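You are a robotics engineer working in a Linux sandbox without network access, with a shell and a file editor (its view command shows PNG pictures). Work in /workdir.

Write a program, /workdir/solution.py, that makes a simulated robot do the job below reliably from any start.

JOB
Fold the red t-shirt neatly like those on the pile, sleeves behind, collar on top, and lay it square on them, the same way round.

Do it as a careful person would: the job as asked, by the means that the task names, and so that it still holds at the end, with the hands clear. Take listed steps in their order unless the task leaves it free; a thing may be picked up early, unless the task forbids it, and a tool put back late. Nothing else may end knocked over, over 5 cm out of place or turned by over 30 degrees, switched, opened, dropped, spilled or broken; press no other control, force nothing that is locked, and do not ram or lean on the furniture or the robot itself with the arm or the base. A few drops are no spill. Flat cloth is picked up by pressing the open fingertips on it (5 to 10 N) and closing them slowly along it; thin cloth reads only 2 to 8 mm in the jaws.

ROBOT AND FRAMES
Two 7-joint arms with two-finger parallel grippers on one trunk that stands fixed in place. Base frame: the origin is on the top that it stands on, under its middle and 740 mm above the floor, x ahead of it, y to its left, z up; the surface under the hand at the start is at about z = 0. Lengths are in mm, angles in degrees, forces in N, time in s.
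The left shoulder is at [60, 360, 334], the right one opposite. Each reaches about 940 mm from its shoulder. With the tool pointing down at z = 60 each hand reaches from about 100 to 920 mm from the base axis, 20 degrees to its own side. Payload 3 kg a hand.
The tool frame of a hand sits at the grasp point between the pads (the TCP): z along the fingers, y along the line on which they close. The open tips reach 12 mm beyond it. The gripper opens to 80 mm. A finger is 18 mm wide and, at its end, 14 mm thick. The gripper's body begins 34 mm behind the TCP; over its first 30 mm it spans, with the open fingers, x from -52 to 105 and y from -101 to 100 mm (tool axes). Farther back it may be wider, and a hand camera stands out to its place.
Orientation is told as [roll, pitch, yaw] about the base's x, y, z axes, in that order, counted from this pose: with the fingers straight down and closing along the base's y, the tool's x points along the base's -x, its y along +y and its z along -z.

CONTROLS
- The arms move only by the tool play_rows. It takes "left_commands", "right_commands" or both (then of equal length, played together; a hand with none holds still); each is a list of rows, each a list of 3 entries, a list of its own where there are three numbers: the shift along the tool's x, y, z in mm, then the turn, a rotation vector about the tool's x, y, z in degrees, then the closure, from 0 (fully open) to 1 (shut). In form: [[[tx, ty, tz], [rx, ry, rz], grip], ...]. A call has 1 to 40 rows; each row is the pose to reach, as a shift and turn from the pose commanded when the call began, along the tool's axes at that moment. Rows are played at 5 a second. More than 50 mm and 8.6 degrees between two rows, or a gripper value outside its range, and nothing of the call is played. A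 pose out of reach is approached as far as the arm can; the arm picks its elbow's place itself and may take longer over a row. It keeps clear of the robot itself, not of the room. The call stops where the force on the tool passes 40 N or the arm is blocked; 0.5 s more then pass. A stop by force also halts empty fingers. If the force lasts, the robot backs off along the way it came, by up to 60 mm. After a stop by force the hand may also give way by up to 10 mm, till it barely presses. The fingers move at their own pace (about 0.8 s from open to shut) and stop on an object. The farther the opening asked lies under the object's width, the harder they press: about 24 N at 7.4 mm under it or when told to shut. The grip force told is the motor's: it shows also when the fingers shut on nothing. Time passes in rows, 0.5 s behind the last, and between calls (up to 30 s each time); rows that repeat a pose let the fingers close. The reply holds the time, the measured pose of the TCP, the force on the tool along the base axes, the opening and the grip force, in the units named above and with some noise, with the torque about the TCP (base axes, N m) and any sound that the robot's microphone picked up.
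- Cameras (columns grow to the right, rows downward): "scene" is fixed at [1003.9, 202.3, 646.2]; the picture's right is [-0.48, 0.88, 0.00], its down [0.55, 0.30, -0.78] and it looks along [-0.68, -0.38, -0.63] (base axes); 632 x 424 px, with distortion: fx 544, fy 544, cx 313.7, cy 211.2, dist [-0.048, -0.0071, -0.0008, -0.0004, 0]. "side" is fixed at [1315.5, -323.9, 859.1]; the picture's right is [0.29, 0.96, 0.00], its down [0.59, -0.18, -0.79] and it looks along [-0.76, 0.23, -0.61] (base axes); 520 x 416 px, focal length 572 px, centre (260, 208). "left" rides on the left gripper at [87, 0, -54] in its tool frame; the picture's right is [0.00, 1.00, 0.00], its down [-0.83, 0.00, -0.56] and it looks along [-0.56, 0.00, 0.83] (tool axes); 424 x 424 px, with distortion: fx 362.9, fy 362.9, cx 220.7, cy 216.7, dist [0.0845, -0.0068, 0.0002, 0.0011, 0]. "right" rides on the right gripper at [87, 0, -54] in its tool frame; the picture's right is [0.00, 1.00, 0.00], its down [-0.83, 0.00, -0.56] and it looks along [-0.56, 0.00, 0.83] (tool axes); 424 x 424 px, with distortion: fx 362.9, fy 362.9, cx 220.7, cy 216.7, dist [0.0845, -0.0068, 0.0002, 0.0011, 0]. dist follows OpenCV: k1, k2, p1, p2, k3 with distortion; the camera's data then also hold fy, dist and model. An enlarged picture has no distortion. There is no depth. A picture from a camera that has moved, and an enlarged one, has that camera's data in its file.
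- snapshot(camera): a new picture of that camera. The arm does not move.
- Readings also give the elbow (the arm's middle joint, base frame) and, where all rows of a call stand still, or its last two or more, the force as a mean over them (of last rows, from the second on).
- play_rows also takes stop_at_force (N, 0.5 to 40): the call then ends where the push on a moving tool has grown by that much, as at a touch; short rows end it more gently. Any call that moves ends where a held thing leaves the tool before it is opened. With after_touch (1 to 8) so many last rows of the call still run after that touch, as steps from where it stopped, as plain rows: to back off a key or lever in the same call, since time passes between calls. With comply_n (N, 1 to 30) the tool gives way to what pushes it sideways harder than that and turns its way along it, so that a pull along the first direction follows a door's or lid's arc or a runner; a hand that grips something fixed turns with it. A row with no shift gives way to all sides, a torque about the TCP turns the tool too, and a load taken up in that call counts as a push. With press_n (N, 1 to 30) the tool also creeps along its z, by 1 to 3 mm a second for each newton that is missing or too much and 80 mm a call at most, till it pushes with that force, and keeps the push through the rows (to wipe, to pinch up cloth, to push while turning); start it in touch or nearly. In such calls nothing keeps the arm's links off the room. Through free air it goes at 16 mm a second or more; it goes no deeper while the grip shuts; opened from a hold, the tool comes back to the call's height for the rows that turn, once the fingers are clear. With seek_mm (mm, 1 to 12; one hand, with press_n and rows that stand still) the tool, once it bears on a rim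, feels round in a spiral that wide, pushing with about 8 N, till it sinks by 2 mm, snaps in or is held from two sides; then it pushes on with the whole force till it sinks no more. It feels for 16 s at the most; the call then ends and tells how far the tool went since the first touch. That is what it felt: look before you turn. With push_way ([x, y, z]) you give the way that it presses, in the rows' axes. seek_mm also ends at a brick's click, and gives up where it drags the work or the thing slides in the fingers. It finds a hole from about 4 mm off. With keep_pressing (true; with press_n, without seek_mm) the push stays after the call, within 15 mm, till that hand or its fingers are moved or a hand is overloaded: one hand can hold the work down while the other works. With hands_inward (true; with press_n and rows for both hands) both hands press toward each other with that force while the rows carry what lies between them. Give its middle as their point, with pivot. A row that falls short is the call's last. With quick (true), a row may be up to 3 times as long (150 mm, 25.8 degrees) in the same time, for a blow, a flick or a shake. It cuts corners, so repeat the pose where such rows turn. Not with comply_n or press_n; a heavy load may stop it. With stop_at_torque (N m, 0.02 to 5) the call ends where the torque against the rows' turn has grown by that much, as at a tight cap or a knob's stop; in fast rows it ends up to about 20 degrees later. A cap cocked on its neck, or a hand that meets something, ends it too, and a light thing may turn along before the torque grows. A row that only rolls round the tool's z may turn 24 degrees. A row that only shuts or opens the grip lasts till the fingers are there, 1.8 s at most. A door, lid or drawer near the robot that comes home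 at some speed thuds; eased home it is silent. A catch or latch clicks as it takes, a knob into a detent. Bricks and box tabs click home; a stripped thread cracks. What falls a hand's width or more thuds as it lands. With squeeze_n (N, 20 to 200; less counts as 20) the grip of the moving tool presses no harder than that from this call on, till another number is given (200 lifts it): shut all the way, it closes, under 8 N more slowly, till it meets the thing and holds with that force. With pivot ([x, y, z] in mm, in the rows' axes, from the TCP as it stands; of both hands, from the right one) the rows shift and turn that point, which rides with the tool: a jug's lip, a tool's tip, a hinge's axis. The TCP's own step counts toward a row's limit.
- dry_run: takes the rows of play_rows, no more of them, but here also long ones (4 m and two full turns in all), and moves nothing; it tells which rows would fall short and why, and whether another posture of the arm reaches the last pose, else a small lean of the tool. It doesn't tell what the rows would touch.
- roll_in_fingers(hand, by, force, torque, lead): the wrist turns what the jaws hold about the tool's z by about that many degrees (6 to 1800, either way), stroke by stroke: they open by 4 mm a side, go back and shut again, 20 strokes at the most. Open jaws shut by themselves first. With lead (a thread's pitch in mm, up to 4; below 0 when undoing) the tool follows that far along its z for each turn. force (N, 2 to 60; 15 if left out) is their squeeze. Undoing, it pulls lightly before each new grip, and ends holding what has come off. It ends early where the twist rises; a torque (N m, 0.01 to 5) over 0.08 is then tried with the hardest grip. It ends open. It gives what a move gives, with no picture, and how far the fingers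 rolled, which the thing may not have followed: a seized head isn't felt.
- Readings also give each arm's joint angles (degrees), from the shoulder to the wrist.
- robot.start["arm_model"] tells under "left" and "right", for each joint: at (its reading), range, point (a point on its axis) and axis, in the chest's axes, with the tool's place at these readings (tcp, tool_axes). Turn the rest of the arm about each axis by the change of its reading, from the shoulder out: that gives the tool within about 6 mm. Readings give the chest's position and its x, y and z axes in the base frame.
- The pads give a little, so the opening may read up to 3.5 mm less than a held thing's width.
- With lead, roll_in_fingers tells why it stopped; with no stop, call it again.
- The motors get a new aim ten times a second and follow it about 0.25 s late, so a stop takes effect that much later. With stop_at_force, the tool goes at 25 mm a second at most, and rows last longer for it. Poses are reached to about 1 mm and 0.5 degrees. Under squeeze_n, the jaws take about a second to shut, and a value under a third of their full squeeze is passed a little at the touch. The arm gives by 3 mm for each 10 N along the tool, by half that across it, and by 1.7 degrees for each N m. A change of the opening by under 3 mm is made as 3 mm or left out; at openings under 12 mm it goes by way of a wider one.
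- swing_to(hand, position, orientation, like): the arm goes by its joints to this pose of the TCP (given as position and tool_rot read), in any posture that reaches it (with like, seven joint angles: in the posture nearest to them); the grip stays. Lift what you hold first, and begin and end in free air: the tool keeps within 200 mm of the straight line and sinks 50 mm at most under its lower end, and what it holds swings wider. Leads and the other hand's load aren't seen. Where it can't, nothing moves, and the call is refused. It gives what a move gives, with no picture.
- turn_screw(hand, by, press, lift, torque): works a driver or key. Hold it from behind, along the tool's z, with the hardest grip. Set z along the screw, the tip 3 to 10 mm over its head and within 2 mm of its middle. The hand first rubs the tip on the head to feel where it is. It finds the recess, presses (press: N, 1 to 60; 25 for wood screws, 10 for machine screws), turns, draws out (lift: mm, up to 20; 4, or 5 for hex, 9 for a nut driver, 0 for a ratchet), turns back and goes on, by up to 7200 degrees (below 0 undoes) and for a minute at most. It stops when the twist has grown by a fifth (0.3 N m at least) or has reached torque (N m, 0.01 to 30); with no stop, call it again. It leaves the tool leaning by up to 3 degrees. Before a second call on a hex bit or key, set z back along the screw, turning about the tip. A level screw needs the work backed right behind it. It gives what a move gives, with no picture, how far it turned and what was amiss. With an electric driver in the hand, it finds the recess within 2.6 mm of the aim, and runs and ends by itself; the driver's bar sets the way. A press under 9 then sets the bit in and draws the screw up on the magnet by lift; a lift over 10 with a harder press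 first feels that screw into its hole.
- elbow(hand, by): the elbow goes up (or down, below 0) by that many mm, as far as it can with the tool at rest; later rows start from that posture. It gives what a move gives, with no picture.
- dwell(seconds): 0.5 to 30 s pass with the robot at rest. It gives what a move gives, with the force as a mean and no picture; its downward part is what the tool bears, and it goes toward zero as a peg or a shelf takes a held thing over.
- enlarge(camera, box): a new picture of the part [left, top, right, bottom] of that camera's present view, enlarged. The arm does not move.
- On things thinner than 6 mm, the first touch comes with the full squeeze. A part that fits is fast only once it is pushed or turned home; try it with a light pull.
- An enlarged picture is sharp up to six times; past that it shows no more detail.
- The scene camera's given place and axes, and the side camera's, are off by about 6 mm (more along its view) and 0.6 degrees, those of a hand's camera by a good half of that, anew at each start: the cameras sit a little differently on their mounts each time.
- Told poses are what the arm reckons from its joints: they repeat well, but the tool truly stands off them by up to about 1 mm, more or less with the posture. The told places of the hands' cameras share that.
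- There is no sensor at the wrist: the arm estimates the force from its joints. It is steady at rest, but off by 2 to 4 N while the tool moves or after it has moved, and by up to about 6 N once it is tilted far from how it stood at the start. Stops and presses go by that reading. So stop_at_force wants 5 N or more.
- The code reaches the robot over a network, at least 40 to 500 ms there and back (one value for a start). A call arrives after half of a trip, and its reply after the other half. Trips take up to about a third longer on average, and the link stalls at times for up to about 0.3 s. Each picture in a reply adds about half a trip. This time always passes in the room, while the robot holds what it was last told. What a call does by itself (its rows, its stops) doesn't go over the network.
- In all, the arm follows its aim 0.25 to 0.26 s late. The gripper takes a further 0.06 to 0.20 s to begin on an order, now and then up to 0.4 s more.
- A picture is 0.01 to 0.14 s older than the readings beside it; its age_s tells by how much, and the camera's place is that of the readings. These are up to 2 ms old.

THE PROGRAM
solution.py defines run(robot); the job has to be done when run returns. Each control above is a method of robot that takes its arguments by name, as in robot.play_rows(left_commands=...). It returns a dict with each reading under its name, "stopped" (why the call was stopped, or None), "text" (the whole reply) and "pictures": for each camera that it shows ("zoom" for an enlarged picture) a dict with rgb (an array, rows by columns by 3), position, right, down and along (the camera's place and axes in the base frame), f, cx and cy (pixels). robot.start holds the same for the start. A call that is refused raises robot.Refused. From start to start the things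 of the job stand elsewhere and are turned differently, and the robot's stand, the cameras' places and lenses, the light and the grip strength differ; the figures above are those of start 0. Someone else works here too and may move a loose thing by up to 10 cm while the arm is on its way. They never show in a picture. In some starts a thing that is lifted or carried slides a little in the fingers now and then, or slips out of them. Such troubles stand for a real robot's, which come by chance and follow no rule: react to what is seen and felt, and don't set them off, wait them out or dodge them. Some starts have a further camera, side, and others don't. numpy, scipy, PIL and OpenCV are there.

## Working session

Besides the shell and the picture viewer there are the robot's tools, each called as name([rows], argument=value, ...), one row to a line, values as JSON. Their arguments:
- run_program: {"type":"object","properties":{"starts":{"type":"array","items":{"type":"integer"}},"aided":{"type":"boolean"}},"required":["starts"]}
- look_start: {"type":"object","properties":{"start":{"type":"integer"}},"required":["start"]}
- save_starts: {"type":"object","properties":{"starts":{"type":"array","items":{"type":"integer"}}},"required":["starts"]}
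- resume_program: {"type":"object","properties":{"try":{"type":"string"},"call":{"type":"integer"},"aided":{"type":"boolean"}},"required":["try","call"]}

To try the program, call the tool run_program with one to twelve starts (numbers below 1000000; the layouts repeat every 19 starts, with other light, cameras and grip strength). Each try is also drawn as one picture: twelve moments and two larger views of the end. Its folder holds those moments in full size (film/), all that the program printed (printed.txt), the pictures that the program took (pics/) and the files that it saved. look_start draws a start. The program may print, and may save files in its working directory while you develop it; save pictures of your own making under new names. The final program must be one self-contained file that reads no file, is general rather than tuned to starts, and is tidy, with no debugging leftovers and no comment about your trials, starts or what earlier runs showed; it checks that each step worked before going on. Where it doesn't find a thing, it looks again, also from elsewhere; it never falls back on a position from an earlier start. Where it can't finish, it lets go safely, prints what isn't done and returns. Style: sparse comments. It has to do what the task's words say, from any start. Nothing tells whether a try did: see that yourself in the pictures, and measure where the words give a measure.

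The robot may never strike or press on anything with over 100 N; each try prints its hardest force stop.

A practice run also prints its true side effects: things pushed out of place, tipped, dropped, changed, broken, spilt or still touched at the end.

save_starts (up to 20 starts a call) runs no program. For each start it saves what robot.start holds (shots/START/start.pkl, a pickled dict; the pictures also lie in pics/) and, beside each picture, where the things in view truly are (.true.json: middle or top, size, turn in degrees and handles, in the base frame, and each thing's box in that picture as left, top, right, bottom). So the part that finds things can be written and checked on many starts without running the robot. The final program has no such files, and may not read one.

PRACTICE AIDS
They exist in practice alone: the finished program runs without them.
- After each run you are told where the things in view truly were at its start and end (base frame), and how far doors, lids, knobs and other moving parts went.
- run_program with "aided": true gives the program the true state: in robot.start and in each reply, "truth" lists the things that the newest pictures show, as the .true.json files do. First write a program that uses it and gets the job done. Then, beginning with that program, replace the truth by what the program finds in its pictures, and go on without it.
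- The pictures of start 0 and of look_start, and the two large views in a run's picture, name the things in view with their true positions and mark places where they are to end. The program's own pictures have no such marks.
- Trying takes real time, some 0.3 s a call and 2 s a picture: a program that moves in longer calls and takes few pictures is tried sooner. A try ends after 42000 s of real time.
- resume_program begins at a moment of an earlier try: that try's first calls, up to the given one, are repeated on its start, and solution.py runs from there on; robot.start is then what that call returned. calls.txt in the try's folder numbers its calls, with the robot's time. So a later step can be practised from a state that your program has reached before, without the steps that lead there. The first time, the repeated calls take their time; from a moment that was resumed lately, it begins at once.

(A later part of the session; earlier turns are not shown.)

```bash
cd /workdir; cat src/p1_motion.py src/p2_vision.py
```

```text
"""Spreads the red t-shirt, folds it like those on the pile and lays it on them."""
import contextlib
import functools
import itertools
import re

import cv2
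import numpy as np
from scipy import ndimage
from scipy.spatial import cKDTree
from scipy.spatial.transform import Rotation

# A pose is (x, y, z, yaw, pitch, roll, opening) in mm and degrees.
X, Y, Z, YAW, PITCH, ROLL, GAP = range(7)
HANDS = ("left", "right")
SIDE = {"left": 1, "right": -1}
OTHER = {"left": "right", "right": "left"}
SHOULDER = {h: np.array([60.0, 360.0 * SIDE[h], 334.0]) for h in HANDS}
PARK = {h: np.array([430.0, 500.0 * SIDE[h], 260.0, -25.0 * SIDE[h], 0, 0, 80]) for h in HANDS}
PARK_JOINTS = [-21, -22, 0, 152, 0, 49, -46]
UPPER_ARM, FOREARM, WRIST_OFFSET, TOOL_LENGTH = 326.6, 392.8, 88.0, 207.0
BALL_RADII = np.array([85, 80, 80, 85, 58, 58, 54, 38, 38, 30])
CAMERA = np.array([87.0, 0.0, -54.0])
HOVER = 100.0
EMPTY_GAP = 0.8


class Failed(Exception):
    """The job cannot go on."""


class Untidy(Failed):
    """The shirt has to be spread out and folded anew."""


def length(v):
    return np.sqrt(np.einsum("...i,...i", v, v))


def unit(v):
    return v / (length(v)[..., None] + 1e-9)


def heading(v):
    v = np.asarray(v)
    return np.degrees(np.arctan2(v[..., 1], v[..., 0]))


def way(angle):
    return np.stack([np.cos(np.radians(angle)), np.sin(np.radians(angle))], -1)


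def wrap(angle, period=360.0):
    return (angle + period / 2) % period - period / 2


def axes(poses):
    angles = np.moveaxis(np.radians(poses[..., YAW:GAP]), -1, 0)
    (cy, cp, cr), (sy, sp, sr) = np.cos(angles), np.sin(angles)
    x = np.stack([-cy * cp, -sy * cp, sp], -1)
    y = np.stack([cy * sp * sr - sy * cr, sy * sp * sr + cy * cr, cp * sr], -1)
    return np.stack([x, y, np.cross(x, y)], -1)


def easy_yaw(hand, poses):
    """The yaw at which the last joint is in the middle of its range."""
    return heading(poses[..., :2] - SHOULDER[hand][:2]) - 45 * SIDE[hand]


def arm_model(hand, poses):
    """Centres of balls that cover the arm, and the arm's margins (mm) to its limits and to the robot's stand."""
    shoulder, tcp = SHOULDER[hand], poses[..., :3]
    tx, ty, tz = np.moveaxis(axes(poses), -1, 0)
    top = tcp - TOOL_LENGTH * tz
    elbow = shoulder + [0, 0, 300]
    for _ in range(2):
        back = elbow - top
        wrist = top + WRIST_OFFSET * unit(back - (back * tz).sum(-1, keepdims=True) * tz)
        reach = length(wrist - shoulder)[..., None]
        out = (wrist - shoulder) / reach
        along = np.clip((UPPER_ARM ** 2 - FOREARM ** 2 + reach ** 2) / (2 * reach), -UPPER_ARM, UPPER_ARM)
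        elbow = shoulder + along * out + np.sqrt(UPPER_ARM ** 2 - along ** 2) * unit([0, 0, 1] - out[..., 2:] * out)
    palm = tcp - 65 * tz
    balls = np.stack([elbow, (2 * elbow + wrist) / 3, (elbow + 2 * wrist) / 3, wrist, top, tcp - 135 * tz,
                      palm, palm + 68 * ty, palm - 68 * ty, palm + 90 * tx], -2)
    posts = [(length(balls[..., 3:, :2] - at) - BALL_RADII[3:]).min(-1) - radius
             for at, radius in (([0, 0], 40), (shoulder[:2], 95), (SHOULDER[OTHER[hand]][:2], 110))]
    aside, above = length((wrist - shoulder)[..., :2]), np.maximum((wrist - shoulder)[..., Z], 0)
    twist = abs(poses[..., YAW] - easy_yaw(hand, poses))
    bend = 0.4 * (length(np.cross(elbow - top, tz)) - 150)
    touch = length((tcp - shoulder)[..., :2]) + 3 * tcp[..., Z] - 297
    return balls, np.stack([np.hypot(aside, above) - 220, aside - 140, 705 - reach[..., 0], 3 * (158 - twist), touch, bend, *posts], -1)


def margins(poses):
    balls, limits = zip(*(arm_model(h, poses.get(h, PARK[h])) for h in HANDS))
    gaps = length(balls[0][..., :, None, :] - balls[1][..., None, :, :]) - BALL_RADII - BALL_RADII[:, None]
    return np.concatenate([limit for h, limit in zip(HANDS, limits) if h in poses] + [gaps.min((-1, -2))[..., None] - 12], -1)


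def room(poses):
    """Margin (mm) of simultaneous hand poses to the arms' limits and to each other; a hand with no pose is parked."""
    return margins(poses).min(-1)


def sweep(hand, start, end, steps=12):
    """Poses from start to end that swing round the shoulder, never closer to it than the ends."""
    share = np.linspace(0, 1, steps + 1)[1:]
    start, end = np.broadcast_arrays(start, end)
    poses = start[..., None, :] + share[:, None] * (end - start)[..., None, :]
    a, b = (p[..., None, :2] - SHOULDER[hand][:2] for p in (start, end))
    radius = length(a) + share * (length(b) - length(a))
    poses[..., :2] = SHOULDER[hand][:2] + radius[..., None] * way(heading(a) + share * (heading(b) - heading(a)))
    return poses


def changed(pose, **values):
    pose = np.array(pose, float)
    for name, value in values.items():
        pose[..., ("x", "y", "z", "yaw", "pitch", "roll", "gap").index(name)] = value
    return pose


def leeway(poses):
    """Least and most change of yaw, pitch and roll that a hand holding cloth can afford; more high in the air."""
    air = np.clip((poses[..., Z:YAW] - 130) / 150, 0, 1)
    roll = np.clip(poses[..., Z:YAW] - 21, 0, 12) * [0, 0, 1]
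    return [-12, -14, 0] - air * [12, 18, 20] - roll, [12, 22, 0] + air * [12, 10, 20] + roll


def leaned(hand, poses):
    """Tips the tool where that eases a pose too near to the shoulder or too far from it."""
    out = poses[..., :2] - SHOULDER[hand][:2]
    reach = np.hypot(length(out) - WRIST_OFFSET, poses[..., Z] + TOOL_LENGTH - SHOULDER[hand][Z])
    wanted = np.maximum(345 - length(out), 0) * (poses[..., Z] < 300) - np.maximum(reach - 675, 0)
    low, high = (limit[..., 1:] for limit in leeway(poses))
    effect = way(poses[..., YAW] - heading(out))
    use = effect * high / high[..., :1]
    lean = np.degrees(wanted[..., None] * use / ((use * effect).sum(-1, keepdims=True) + 0.15) / TOOL_LENGTH)
    pitch, roll = np.moveaxis(np.clip(poses[..., PITCH:GAP] + lean, low, high), -1, 0)
    return changed(poses, pitch=pitch, roll=roll)


def eased(poses):
    """Tips and turns the tools, step by step, wherever that gives cramped arms more room."""
    def strain(trial):
        turned = sum(((trial[h] - first[h]) ** 2).sum(-1) for h in trial)
        return (np.maximum(20 - margins(trial), 0) ** 2).sum(-1) + 0.3 * turned

    cramped = room(poses) < 15
    first = {h: p[cramped] for h, p in poses.items()}
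    best, least = dict(first), strain(first)
    for step, hand, axis in itertools.product((12, -12, 10, -10, 6, -6, 3, -3) * bool(cramped.any()), poses, np.eye(3)):
        low, high = leeway(first[hand]) + first[hand][:, YAW:GAP] * [1, 0, 0]
        trial = best[hand].copy()
        trial[:, YAW:GAP] = np.clip(trial[:, YAW:GAP] + step * axis, low, high)
        cost = strain({**best, hand: trial})
        best[hand], least = np.where((cost < least)[:, None], trial, best[hand]), np.minimum(cost, least)
    poses = {h: p.copy() for h, p in poses.items()}
    for h in poses:
        poses[h][cramped] = best[h]
    return poses


class Arms:
    def __init__(self, robot):
        self.robot, self.reading = robot, robot.start
        self.pose = {h: self.measured(h) for h in HANDS}
        self.released, self.last_row = [], 0

    def measured(self, hand):
        r = self.reading
        pose = np.array([*r[hand + "_position"], *r[hand + "_tool_rot"][::-1], r[hand + "_grip_width"]], float)
        return changed(pose, yaw=easy_yaw(hand, pose) + wrap(pose[YAW] - easy_yaw(hand, pose)))

    def holds(self, hand):
        return self.reading[hand + "_grip_width"] > EMPTY_GAP

    def play(self, rows, **options):
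        """Plays one pose a row; tells whether all of them were reached."""
        count = len(next(iter(rows.values())))
        for part in np.array_split(np.arange(count), -(-count // 40)):
            commands = {}
            for h in rows:
                poses, frame = np.asarray(rows[h])[part], axes(self.pose[h])
                shifts = (poses[:, :3] - self.pose[h][:3]) @ frame
                turns = Rotation.from_matrix(frame.T @ axes(poses)).as_rotvec(degrees=True)
                grips = np.clip(1 - poses[:, GAP] / 80, 0, 1)
                commands[h + "_commands"] = [list(row) for row in zip(shifts.tolist(), turns.tolist(), grips.tolist())]
            self.reading = self.robot.play_rows(**commands, **options)
            reached = not self.reading["stopped"]
            for h in rows:
                aim, now = np.array(rows[h][part[-1]], float), self.measured(h)
                off = wrap(now[YAW:GAP] - aim[YAW:GAP])
                if self.reading["stopped"] or abs(off).max() > 1.5:
                    aim[YAW:GAP] += off
                if "press_n" not in options and (length(now[:3] - aim[:3]) > 12 or abs(off).max() > 6):
                    reached = False
                aim[:3] = now[:3]
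                self.pose[h] = aim
            if not reached:
                self.last_row = part[0] + max(map(int, re.findall(r"row (\d+)", self.reading["text"])), default=len(part)) - 1
                return False
        return True

    def timed(self, paths, speed):
        """Rows along the paths, easing in and out, at about that speed (mm/s) at most."""
        paths = {h: np.vstack([self.pose[h], p]) for h, p in paths.items()}
        steps = np.array([np.diff(p, axis=0) for p in paths.values()])
        turning = abs(steps[..., YAW]) + length(steps[..., PITCH:GAP])
        cost = np.maximum(length(steps[..., :3]) / (speed / 5), turning / 8.2).max(0) + 1e-6
        at = np.r_[0, np.cumsum(cost)]
        pace = np.r_[0.5, np.ones(max(0, int(np.ceil(at[-1] - 1.4)))), 0.65, 0.25]
        times = np.cumsum(pace) / pace.sum() * at[-1]
        return {h: np.stack([np.interp(times, at, column) for column in p.T], 1) for h, p in paths.items()}

    def follow(self, paths, speed=235):
        """Goes along the paths; where the arms get in each other's way, goes on in smaller steps."""
        for share in (1, 0.5, 0.25):
            rows = self.timed(paths, speed * share)
            if self.play(rows):
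                return True
            if self.reading["stopped"]:
                break
            paths = {h: r[min(self.last_row, len(r) - 1):] for h, r in rows.items()}
            self.lift_elbows()
        return False

    def lift_elbows(self):
        for h in HANDS:
            if length(arm_model(h, self.pose[h])[0][0] - self.reading[h + "_elbow"]) > 70:
                with contextlib.suppress(self.robot.Refused):
                    self.reading = self.robot.elbow(hand=h, by=150)

    def swing(self, hand, pose):
        with contextlib.suppress(self.robot.Refused):
            self.reading = self.robot.swing_to(hand=hand, position=pose[:3].tolist(), orientation=wrap(pose[ROLL:Z:-1]).tolist(),
                                               like=PARK_JOINTS)
            self.pose[hand] = self.measured(hand)

    def flipped(self):
        """The hands whose shoulder has turned over to the posture in which its first joint soon runs out."""
        return [h for h in HANDS if abs(np.dot(self.reading[h + "_joint angles"][:3], [1, 0, -1])) > 170]

    def rise(self):
        low = {h: [changed(p, z=HOVER)] for h, p in self.pose.items() if p[Z] < HOVER - 12}
        if low:
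            self.follow(low)
        for h in self.flipped():
            above = changed(self.pose[h], z=max(self.pose[h][Z], 2 * HOVER))
            self.play(self.timed({h: [above]}, 200))
            self.swing(h, above)
        self.lift_elbows()

    def route(self, goals):
        """Paths to the goals, in the order that keeps the arms farthest apart."""
        routes = [[goals], [PARK, goals]]
        for h in HANDS:
            routes += [[{**goals, h: self.pose[h]}, goals], [{**goals, h: PARK[h]}, goals],
                       [{**self.pose, h: PARK[h]}, {**goals, h: PARK[h]}, goals]]
        options = []
        for route in routes:
            paths = {h: np.vstack([sweep(h, a[h], b[h]) for a, b in zip([self.pose] + route, route)]) for h in HANDS}
            options.append((min(room(paths).min(), 25) - 5 * len(route), paths))
        return max(options, key=lambda option: option[0])[1]

    def travel(self, goals):
        """Takes the empty hands to the goals and parks a hand that has none."""
        goals = {**PARK, **goals}
        self.rise()
        if self.follow(self.route(goals)):
            return True
        self.rise()
        for h in sorted(HANDS, key=lambda h: length(self.pose[h][:2] - PARK[h][:2])):
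            self.swing(h, PARK[h])
        return self.follow(self.route(goals))


# Pictures are redrawn as seen from straight above, on a grid over the table.
CELL = 2.0
ORIGIN = np.array([-200.0, -900.0])
GRID = np.dstack(np.mgrid[0:600, 0:900]) * CELL + ORIGIN
LEAST_AREA = 8000.0
WOOD_HUE = (0.29, 0.41)


def project(picture, points):
    rays = np.asarray(points, float) - picture["position"]
    depth = rays @ picture["along"]
    depth = np.where(depth > 1, depth, np.nan)
    x, y = rays @ picture["right"] / depth, rays @ picture["down"] / depth
    k1, k2, p1, p2, k3 = picture.get("dist", np.zeros(5))
    r = np.where(x * x + y * y < 1.5, x * x + y * y, np.nan)
    x, y = x * k + 2 * p1 * x * y + p2 * (r + 2 * x * x), y * k + p1 * (r + 2 * y * y) + 2 * p2 * x * y
    return np.stack([picture["f"] * x + picture["cx"], picture.get("fy", picture["f"]) * y + picture["cy"]], -1)


def sample(layer, points, outside=0.0):
    cells = np.moveaxis((np.asarray(points, float)[..., None, :2] - ORIGIN) / CELL, -1, 0)
    return ndimage.map_coordinates(np.asarray(layer, np.float32), cells, order=1, cval=outside)[..., 0]


def morph(mask, operation, size):
    cells = int(size / CELL) | 1
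    disc = cv2.getStructuringElement(cv2.MORPH_ELLIPSE, (cells, cells))
    return cv2.morphologyEx(mask.astype(np.uint8), operation, disc) > 0


def largest(mask):
    labels, count = ndimage.label(mask)
    return labels == 1 + np.argmax(np.bincount(labels.ravel())[1:]) if count else mask


def depth_in(mask):
    """Distance (mm) to the mask's border, negative outside."""
    inside, outside = (cv2.distanceTransform(m.astype(np.uint8), cv2.DIST_L2, 5).clip(0, 999) for m in (mask, ~mask))
    return np.where(mask, inside - 0.5, 0.5 - outside) * CELL


def area(mask):
    return mask.sum() * CELL ** 2


def resampled(polygon, spacing):
    closed = np.vstack([polygon, polygon[:1]])
    at = np.r_[0, np.cumsum(length(np.diff(closed, axis=0)))]
    count = int(at[-1] / spacing)
    marks = (np.arange(count) + 0.5) * at[-1] / count
    points = np.stack([np.interp(marks, at, column) for column in closed.T], 1)
    tangents = unit(np.roll(points, -1, 0) - np.roll(points, 1, 0))
    sense = np.sign(cv2.contourArea(points.astype(np.float32), True))
    return points, sense * tangents[:, ::-1] * [1, -1]


def outline(mask, spacing=4.0):
    """Points along the mask's border and their outward normals."""
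    contours, _ = cv2.findContours(mask.astype(np.uint8), cv2.RETR_EXTERNAL, cv2.CHAIN_APPROX_NONE)
    border = max(contours, key=len)[:, 0, ::-1] * CELL + ORIGIN
    points, normals = resampled(ndimage.gaussian_filter1d(border, 1.5, axis=0, mode="wrap"), spacing)
    return points + normals * CELL / 2, normals


def middle_of(mask):
    return (GRID[mask].min(0) + GRID[mask].max(0)) / 2


def tips(mask):
    """Corners of the outline, and the share of cloth round each (small for a sharp one)."""
    border = outline(mask)[0]
    disc = cv2.getStructuringElement(cv2.MORPH_ELLIPSE, (51, 51)).astype(np.float32)
    fullness = sample(cv2.filter2D(mask.astype(np.float32), -1, disc / disc.sum()), border)
    corner = (fullness == ndimage.minimum_filter1d(fullness, 21, mode="wrap")) & (fullness < max(0.40, fullness.min() + 0.03))
    return border[corner], fullness[corner]


def inward(mask, tip):
    cells = GRID[mask]
    return unit(cells[length(cells - tip) < 45].mean(0) - tip)


def well_inside(mask, points, depth=14.0):
    """The nearest points that lie that deep in the mask."""
    cells = GRID[depth_in(mask) >= depth]
    return cells[cKDTree(cells).query(points)[1]] if len(cells) else points


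def hues(rgb, seen):
    """How much warmer and yellower each place is than the wooden table, which cancels a camera's colour cast."""
    colour = np.log(cv2.GaussianBlur(rgb.astype(np.float32), (0, 0), 0.6) + 6)
    hue = colour[..., :2] - colour[..., 1:]
    brown = hue[seen & (abs(hue @ [1, -1] + 0.11) < 0.14) & (rgb.max(-1) < 250) & (rgb.min(-1) > 20)]
    if len(brown):
        brown = brown[brown.sum(1) > max(np.percentile(brown.sum(1), 93) - 0.3, 0.25)]
    return np.moveaxis(hue - (np.median(brown, axis=0) if len(brown) > 1000 else WOOD_HUE), -1, 0)


class View:
    """A hand camera's picture mapped onto a level plane, and the things told apart in it by colour."""

    def __init__(self, picture, level=4.0):
        self.picture = picture
        rgb = np.ascontiguousarray(picture["rgb"])
        pixels = project(picture, np.dstack([GRID, np.full(GRID.shape[:2], level)]))
        u, v = np.moveaxis(np.nan_to_num(pixels, nan=-9).astype(np.float32) - 0.5, -1, 0)
        self.rgb = cv2.remap(rgb, u, v, cv2.INTER_LINEAR)
        u, v = u / (rgb.shape[1] - 1), v / (rgb.shape[0] - 1)
        fingers = (v > 0.71) & (abs(u - 0.5) > 0.27)
        self.seen = (u > 0) & (u < 1) & (v > 0) & (v < 1) & ~fingers
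        warm, yellow = hues(self.rgb, self.seen)
        red = self.seen & (warm - yellow > 0.39) & (warm > 0.11)
        self.wood = self.seen & ~red & (warm + yellow > -0.28) & (yellow - warm < 0.28)
        cloth = red & morph(largest(morph(red, cv2.MORPH_OPEN, 10)), cv2.MORPH_DILATE, 10)
        self.motif = morph(morph(cloth, cv2.MORPH_CLOSE, 110) & self.seen & ~red & ~self.wood, cv2.MORPH_OPEN, 6)
        self.shirt = ndimage.binary_fill_holes(morph(cloth | self.motif, cv2.MORPH_CLOSE, 6))
        cool = self.seen & (warm < -0.33) & ~self.shirt
        self.pile = ndimage.binary_fill_holes(largest(morph(cool, cv2.MORPH_OPEN, 22)))
        self.pile_rim = largest(morph(cool & (warm + yellow < -0.85), cv2.MORPH_OPEN, 6) | morph(self.shirt, cv2.MORPH_DILATE, 14)) & cool

    def shows_all(self, mask):
        return area(mask) > LEAST_AREA and self.seen[morph(mask, cv2.MORPH_DILATE, 10)].all()

    def chest(self, inset=4.0):
        return largest(morph(self.motif & (depth_in(self.shirt) > inset), cv2.MORPH_CLOSE, 14))

    def face_up(self):
        return area(self.chest(30)) > 500


def aiming_error(first, second):
    """Shift (px) of a camera's true centre, from two views straight down that differ by a turn about the vertical."""
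    window = np.clip(depth_in(first.seen & second.seen) / 60 - 0.5, 0, 1)
    colours = [np.log(view.rgb.astype(np.float32) + 6) for view in (first, second)]
    details = [(cv2.GaussianBlur(c, (0, 0), 1) - cv2.GaussianBlur(c, (0, 0), 4)) * window[..., None] for c in colours]
    a, b = ((d - 0.8 * d.mean(-1, keepdims=True)).astype(np.float32) for d in details)
    match = cv2.resize(cv2.matchTemplate(b, a[20:-20, 20:-20], cv2.TM_CCORR_NORMED), None, fx=9, fy=9, interpolation=cv2.INTER_CUBIC)
    if match.max() < 0.4:
        return np.zeros(2)
    shift = (np.array(np.unravel_index(match.argmax(), match.shape)) - len(match) // 2) * CELL / 9
    turn = np.transpose([np.subtract(second.picture[axis], first.picture[axis])[:2] for axis in ("right", "down")])
    return np.linalg.solve(turn, shift) * first.picture["f"] / first.picture["position"][Z]
```

```bash
cd /workdir; cat src/p3_shirt.py src/p4_plan.py
```

```text
# The flat shirt: across and up from the middle of its hem, in mm.
HEM, ARMPIT, CUFF_LOW, CUFF_TOP, SEAM, NECK, COLLAR, NAPE = HALF_PATTERN = np.array(
    [[158, 0], [159, 255], [204, 243], [249, 340], [137, 401], [63, 429], [52, 437], [20, 427]], float)
MIRROR = np.array([-1.0, 1.0])
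PATTERN = np.vstack([HALF_PATTERN, HALF_PATTERN[::-1] * MIRROR])
EDGE, EDGE_NORMALS = resampled(PATTERN, 8.0)
# From above, the pile looks this much smaller than it is.
ROUNDED_EDGES = np.array([8.0, 11.0])


class Frame:
    """Place and direction of a shirt on the table; angle is the way from hem to collar."""

    def __init__(self, origin, angle):
        self.origin, self.angle = np.asarray(origin, float), angle
        self.up, self.across = way(angle), way(np.asarray(angle) - 90)

    def __getitem__(self, index):
        return Frame(self.origin[index], np.asarray(self.angle)[index])

    def place(self, points):
        points = np.asarray(points, float)
        return self.origin + points[..., :1] * self.across + points[..., 1:2] * self.up

    def local(self, points):
        shift = np.asarray(points)[..., :2] - self.origin
        return np.stack([shift @ self.across, shift @ self.up], -1)

    def sides(self, mask, up):
        """Where the mask begins and ends across, that far up."""
        cells = self.local(GRID[mask])
        return np.percentile(cells[np.argsort(abs(cells[:, 1] - up))[:400], 0], [0, 100])

    def ends(self, mask, across):
        """Where the mask begins and ends lengthwise, that far across."""
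        return Frame(self.origin, self.angle + 90).sides(mask, -across)


def facing_out(points, mask):
    """The two points in the order left, right as seen from the cloth."""
    points = np.array(points)
    outward = way(heading(points[1] - points[0]) + 90)
    return points if (points[0] - GRID[mask].mean(0)) @ outward > 0 else points[::-1]


def edge_frame(points, mask):
    """The frame midway between two points of the border that looks into the cloth."""
    left, right = facing_out(points, mask)
    return Frame((left + right) / 2, heading(right - left) - 90)


class Shape:
    def __init__(self, mask):
        self.border, self.normals = outline(mask)
        self.tree, self.depth = cKDTree(self.border), depth_in(mask)


class Fit(Frame):
    """The pattern laid on the part of an outline that follows it."""

    def __init__(self, shape, origin, angle):
        border, normals = shape.border, shape.normals
        for reach in (16, 12, 9, 7, 7):
            super().__init__(origin, angle)
            edge = self.place(EDGE)
            distance, nearest = shape.tree.query(edge)
            facing = (normals[nearest] * (self.place(EDGE_NORMALS) - origin)).sum(1) > 0.85
            use = facing & (distance < reach)
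            if use.sum() < 8:
                break
            middle, n = edge[use].mean(0), normals[nearest[use]]
            arms = edge[use] - middle
            system = np.c_[n, (arms[:, 0] * n[:, 1] - arms[:, 1] * n[:, 0]) / 100]
            error = ((border[nearest[use]] - edge[use]) * n).sum(1)
            step = np.linalg.solve(system.T @ system + 0.5 * np.eye(3), system.T @ error)
            angle = angle + np.degrees(step[2] / 100)
            origin = Frame(middle + step[:2], angle).place(-self.local(middle))
        self.on_edge = facing & (distance < 10)
        self.cover = sample(shape.depth, edge, -99)
        self.score = (facing * np.exp(-(distance / 7) ** 2)).mean()

    def shows(self, point, radius):
        """Share of the pattern's edge round that point, or its mirror image if less, which lies on the outline."""
        return min(self.on_edge[length(EDGE - np.multiply(point, side)) < radius].mean() for side in (1, MIRROR))

    def shows_hem(self):
        corners = self.shows(HEM, 60)
        return self.shows([0, 0], 100) > 0.5 and corners > 0.7 and self.score > 0.33 or self.shows([158, 90], 80) > 0.8 and self.score > 0.42

    def shoulder_reach(self, side):
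        """How far out from the collar the outline follows that shoulder."""
        shoulder = (EDGE[:, 1] > SEAM[1] - 10) & (side * EDGE[:, 0] > NECK[0])
        return abs(EDGE[shoulder & ~self.on_edge, 0]).min(initial=SEAM[0] + 14) - 14


def fit_pattern(mask):
    shape = Shape(mask)
    border, normals, middle = shape.border, shape.normals, shape.border.mean(0)
    centre = np.array([0, COLLAR[1] / 2])
    peaks = []
    for angle in range(0, 360, 3):
        turned = Frame([0, 0], angle)
        i, j = np.nonzero(normals @ turned.place(EDGE_NORMALS).T > 0.97)
        shifts = border[i] - middle - turned.place(EDGE - centre)[j]
        votes = np.histogram2d(*shifts.T, bins=100, range=[[-300, 300]] * 2)[0]
        votes = cv2.GaussianBlur(votes, (0, 0), 1.0)
        cell = np.array(np.unravel_index(votes.argmax(), votes.shape))
        peaks.append((votes.max(), angle, middle + cell * 6 - 297 - turned.place(centre)))
    peaks.sort(key=lambda peak: -peak[0])
    fits = [Fit(shape, origin, angle) for _, angle, origin in peaks[:40]]
    return sorted(fits, key=lambda fit: -fit.score)


def refit(mask, fit):
    """The fit after a fold, which may have shifted the shirt."""
    near = Fit(Shape(mask), fit.origin, fit.angle)
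    shifted = next((other for other in fit_pattern(mask) if abs(wrap(other.angle - fit.angle)) < 30), near)
    return shifted if shifted.score > near.score + 0.15 else near


def hem_corners(mask, fits):
    corners = tips(mask)[0]
    for fit in fits:
        wanted = fit.place([HEM, HEM * MIRROR])
        found = corners[length(corners - wanted[:, None]).argmin(1)]
        plausible = length(found - wanted).max() < 70 and 240 < length(found[0] - found[1]) < 335
        if fit.shows_hem() or plausible and fit.score > 0.37:
            return found if plausible else wanted
    return straight_hem(mask)


def straight_hem(mask):
    """Two corners with a straight edge between them and a shirt's length and width of cloth behind it."""
    border, options = outline(mask)[0], []
    for pair in itertools.combinations(tips(mask)[0], 2):
        span, edge = length(pair[0] - pair[1]), edge_frame(pair, mask)
        depths = edge.local(border)[:, 1]
        if 205 < span < 330 and depths.min() > -23 and 345 < depths.max() < 432:
            dent = max(edge.ends(mask, x)[0] for x in np.linspace(-0.4, 0.4, 9) * span)
            near, far = edge.sides(mask, 80), edge.sides(mask, 160)
            if dent < 20 and 245 < np.ptp(near) < 320 and np.ptp(far) < 325 and abs(far.mean()) < 40:
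                options.append((dent - depths.min() - span / 10, np.array(pair)))
    return min(options, key=lambda option: option[0], default=[0, None])[1]


def shoulder_points(mask, fits):
    for fit in fits:
        across = np.array([side * fit.shoulder_reach(side) for side in (-1, 1)])
        points = np.c_[across, np.interp(abs(across), *np.transpose([NECK, SEAM]))]
        if (fit.score > max(0.21, 0.85 * fits[0].score) and fit.shows([0, NAPE[1]], 70) > 0.55 and np.ptp(across) > 180
                and sample(mask, fit.place(points - [0, 20])).all()):
            return fit.place(points)


def lies_flat(mask, fit):
    border = fit.local(outline(mask)[0])
    beyond = np.array([-cv2.pointPolygonTest(PATTERN.astype(np.float32), point, True) for point in border.tolist()])
    body = abs(EDGE[:, 0]) < 135
    return (fit.shows([158, 125], 95) > 0.8 and fit.shows([95, 415], 50) > 0.6
            and fit.cover[body].min() > -34 and fit.cover[body & (EDGE[:, 1] > 200)].min() > -20
            and beyond[abs(border[:, 1] - 300) > 100].max() < 16
            and min(np.ptp(fit.sides(mask, up)) for up in (50, 120, 190)) > 298
            and abs(fit.sides(mask, CUFF_TOP[1])).min() > 178)


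class Packet(Frame):
    """The rectangle round a folded shirt: the origin is the middle of the end away from the collar."""

    def __init__(self, mask, angle=None):
        border, normals = outline(mask)
        turn = np.degrees(np.angle(((normals @ [1, 1j]) ** 4).sum())) / 4
        if angle is None:
            angle = turn + 90 * (np.ptp(border @ way(turn)) < np.ptp(border @ way(turn + 90)))
            along = GRID[mask] @ way(angle)
            angle += 180 * ((along > along.max() - 16).sum() > (along < along.min() + 16).sum())
        turned = Frame([0, 0], wrap(angle + wrap(turn - angle, 90)))
        low, high = turned.local(border).min(0), turned.local(border).max(0)
        super().__init__(turned.place([(low[0] + high[0]) / 2, low[1]]), turned.angle)
        self.size = high - low
        self.middle = self.place([0, self.size[1] / 2])
        self.corners = self.place(self.size * np.array([[-0.5, 0], [0.5, 0], [0.5, 1], [-0.5, 1]]))
        self.mask, self.fullness = mask, area(mask) / self.size.prod()

    def bulge(self):
        """How far anything sticks out at a side."""
        halves = abs(np.array([self.sides(self.mask, up) for up in np.linspace(0.1, 0.85, 14) * self.size[1]]))
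        return (halves.max(0) - np.median(halves, axis=0)).max()

    def shows_collar(self):
        """Whether the top end has the collar's notch in its middle."""
        left, middle, right = ([self.ends(self.mask, x + step)[1] for step in range(-20, 21, 8)] for x in (-48, 0, 48))
        return min(max(left), max(right)) > min(middle) + 2.5

    def overhang(self, mask):
        """The shift by which the rectangle has to move to cover the mask."""
        cells = np.vstack([self.local(GRID[morph(mask, cv2.MORPH_OPEN, 6)]) - [0, self.size[1] / 2], [0, 0]])
        ahead, behind = (np.maximum(far - self.size / 2 - 6, 0) for far in (cells.max(0), -cells.min(0)))
        return self.place(ahead - behind) - self.origin


# A track lists (x, y, z, heading of the closing line) from the pinch, where that heading points into the cloth,
# to the release, and last the point where the open fingers leave the cloth.
TOUCH, LET_GO, PILE_TOP = 14.0, 21.0, 42.0


def waypoint(xy, z, closing):
    xy = np.asarray(xy, float)
    return np.stack(np.broadcast_arrays(xy[..., 0], xy[..., 1], z, closing), -1)


def track(*waypoints, brush=16.0):
    waypoints = np.broadcast_arrays(*waypoints)
    onward = unit((waypoints[-1] - waypoints[-2]) * [1, 1, 0, 0])
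    return np.stack([*waypoints, waypoints[-1] + brush * onward], -2)


def hand_choices(tracks):
    close = len(tracks) == 2 and length(tracks[0][..., :2] - tracks[1][..., :2]).min() < 200
    for hands in itertools.permutations(HANDS, len(tracks)):
        for turns in [(90, -90)] if close else itertools.product((-90, 90), repeat=len(tracks)):
            poses, twist = {}, 0
            for hand, turn, path in zip(hands, turns, tracks):
                pose = np.concatenate([path + [0, 0, 0, turn], np.zeros(path.shape[:-1] + (3,))], -1)
                off = (pose[..., YAW] - easy_yaw(hand, pose)).mean(-1)
                pose[..., YAW] += (wrap(off) - off)[..., None]
                poses[hand], twist = leaned(hand, changed(pose, pitch=-4 * close)), twist + abs(wrap(off))
            yield poses, 40 - twist / 20


def assign_hands(tracks):
    """The margin of the best way to share the tracks among the hands, and their poses."""
    def rated(poses, limit):
        return min(room(poses).min(), limit), poses, limit

    rough = sorted(itertools.starmap(rated, hand_choices(tracks)), key=lambda choice: -choice[0])
    fine = [rated(eased(poses), limit) for margin, poses, limit in rough[:3] if margin > rough[0][0] - 45]
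    return max(fine, key=lambda choice: choice[0])[:2]


def best_room(tracks, fine=False):
    choices = list(hand_choices(tracks))
    rooms = np.array([np.minimum(room(poses).min(-1), limit) for poses, limit in choices])
    if fine:
        hopeful = (rooms > np.maximum(rooms.max(0) - 30, -90)) & (rooms.max(0) < 15) & (rooms >= np.sort(rooms, axis=0)[-3:][0])
        for i, (poses, _) in enumerate(choices):
            rooms[i, hopeful[i]] = room(eased({h: p[hopeful[i]] for h, p in poses.items()})).min(-1)
    return rooms.max(0)


def pinch_tracks(frame, points):
    closing = frame.angle + heading(points[0] - points[1])
    return [np.stack([waypoint(frame.place(point), z, closing) for z in (TOUCH, 220)], -2) for point in points]


def pinch_room(frame, fine, edges):
    return np.min([best_room(pinch_tracks(frame, points), fine) for points in edges], axis=0)


def swapping_room(frame, points):
    """Margin of a pinch at the two points, whichever hand takes which."""
    rooms = np.array([room(poses).min(-1) for poses, _ in hand_choices(pinch_tracks(frame, points))])
    return np.min([choices.max(0) for choices in np.split(rooms, 2)], axis=0)


def fold_track(frame, start, end, gap, last, steps=8, brush=45.0):
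    """Turns the cloth over in an arc, so that the point under the inner finger goes from start to end."""
    shift = np.subtract(end, start)
    rise = max(0.36 * length(shift), 28)
    closing = frame.angle + 90 * np.round(heading(shift) / 90) - 90
    arc = [waypoint(frame.place(start + shift * (1 - np.cos(t)) / 2), TOUCH + (last - TOUCH) * t / np.pi + rise * np.sin(t), closing)
           for t in np.linspace(0, np.pi, steps + 1)[1:]]
    return track(waypoint(frame.place(start) - gap / 2 * way(closing), TOUCH, closing), *arc, brush=brush)


def halving_room(frame, fine=False):
    """Side by side, the hands only work well towards the robot."""
    tracks = [fold_track(frame, (x, 385), (x, 22), 30, 32, steps=2, brush=25) for x in (-78, 78)]
    return np.minimum(best_room(tracks, fine), 3 * (40 - abs(wrap(frame.angle + 22))))


def folding_room(frame, fine=False):
    sides = [best_room([fold_track(frame, (side * 130, 25), (side * 36, 25), 28, LET_GO, steps=1),
                        fold_track(frame, (side * 175, 337), (side * 20, 337), 28, LET_GO, steps=1)], fine) for side in (1, -1)]
    return np.min([*sides, halving_room(frame, fine) + (10 if fine else 22)], axis=0)


def rim_of(polygon):
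    return np.vstack([polygon, resampled(polygon, 50)[0]])


def placements(clearance, footprint, angles, keep=2400):
    """Frames in which the footprint lies best on the free table, and its clearance in each."""
    spots = GRID[::8, ::8][clearance[::8, ::8] > 0.55 * clearance.max()]
    spots, angles = np.repeat(spots, len(angles), axis=0), np.tile(angles, len(spots))
    frames = Frame(Frame(spots, angles).place(-footprint.mean(0)), angles)
    clear = sample(clearance, frames[:, None].place(rim_of(footprint)), -99).min(1)
    best = np.argsort(-np.minimum(clear, 25) + np.random.default_rng(0).random(len(clear)))[:keep]
    return frames[best], clear[best]


def hang_tracks(frame, point, closing, drop, run, level=0.0):
    """Lifts one point and lays the cloth out behind it, so that the point ends at the frame's origin."""
    turned = closing + wrap(frame.angle - closing, 180)
    start = frame.place([0, -run - 20])
    return [track(waypoint(point, level + TOUCH, closing), waypoint(point, level + 200, closing), waypoint((point + start) / 2, drop + 20, turned),
                  waypoint(start, drop + 20, turned), waypoint(frame.place([0, -0.55 * run]), 0.55 * drop, turned),
                  waypoint(frame.origin, LET_GO, turned))]


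def spread_tracks(frame, points, drop, run, flip, stretch=0.0, slack=0.0):
    """Lifts two points, left and right as seen from the cloth, and lays the cloth out behind the frame's origin."""
    middle, across = np.mean(points, 0), points[1] - points[0]
    before = heading(across) - 90
    after = before + wrap(frame.angle + 180 * (not flip) - before)
    start = frame.place([0, -run - 25])
    tracks = []
    for side, point in zip((-1, 1), points):
        def held(centre, z, share):
            angle = before + share * (after - before)
            return waypoint(centre + side * way(angle + 90) * (length(across) + stretch) / 2, z, angle)
        rising = [held(middle + s * (start - middle), (0.5 + 0.5 * s ** 0.5) * (drop + 35), s) for s in (0, 0.25, 0.5, 0.75, 1)]
        sinking = [held(frame.place([0, -back * run]), max(height * (drop - slack), LET_GO), 1)
                   for back, height in ((0.6, 0.56), (0.18, 0.14), (0, 0))]
        tracks.append(track(waypoint(point, TOUCH, before), *rising, *sinking))
    return tracks


def slide_track(clearance, packet, middle, angle):
    """The way of the packet's middle to its new place that keeps it best on the free table."""
    share = np.linspace(0, 1, 13)
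    roomy = GRID.reshape(-1, 2)[clearance.argmax()] - (packet.middle + middle) / 2
    rim = Frame(packet.middle, packet.angle).local(rim_of(packet.corners))
    options = []
    for bulge, turning in itertools.product((0, 0.4, 0.8), ((0, 1), (0, 0.6), (0, 0.3), (0.25, 0.6), (0.4, 1))):
        places = packet.middle + np.outer(share, middle - packet.middle) + np.outer(np.sin(np.pi * share), bulge * roomy)
        angles = packet.angle + np.interp(share, turning, (0, wrap(angle - packet.angle)))
        clear = sample(clearance, Frame(places[:, None], angles[:, None]).place(rim), -99).min(1)
        options.append((np.minimum(clear, 15).sum() - 20 * bulge + 10 * np.ptp(turning), waypoint(places, TOUCH, angles)))
    return max(options, key=lambda option: option[0])[1]


def drag_track(packet, pile, bite, gap):
    """Draws the packet by its folded edge from behind the pile onto it, so high that it hardly rubs on the pile's edge."""
    angle = packet.angle + wrap(pile.angle - packet.angle)
    ramp = [(pile.size[1] + ahead, z) for ahead, z in ((63, 105), (8, 130), (-77, 165), (-127, 150))]
    landing = ((pile.size[1] - packet.size[1]) / 2 + bite - 5, PILE_TOP + 33)
    return track(waypoint(packet.place([0, bite - gap / 2]), TOUCH + 3, packet.angle), waypoint(packet.place([0, bite + 5]), 75, packet.angle),
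                 *(waypoint(pile.place([0, up]), z, angle) for up, z in ramp + [landing]))
```

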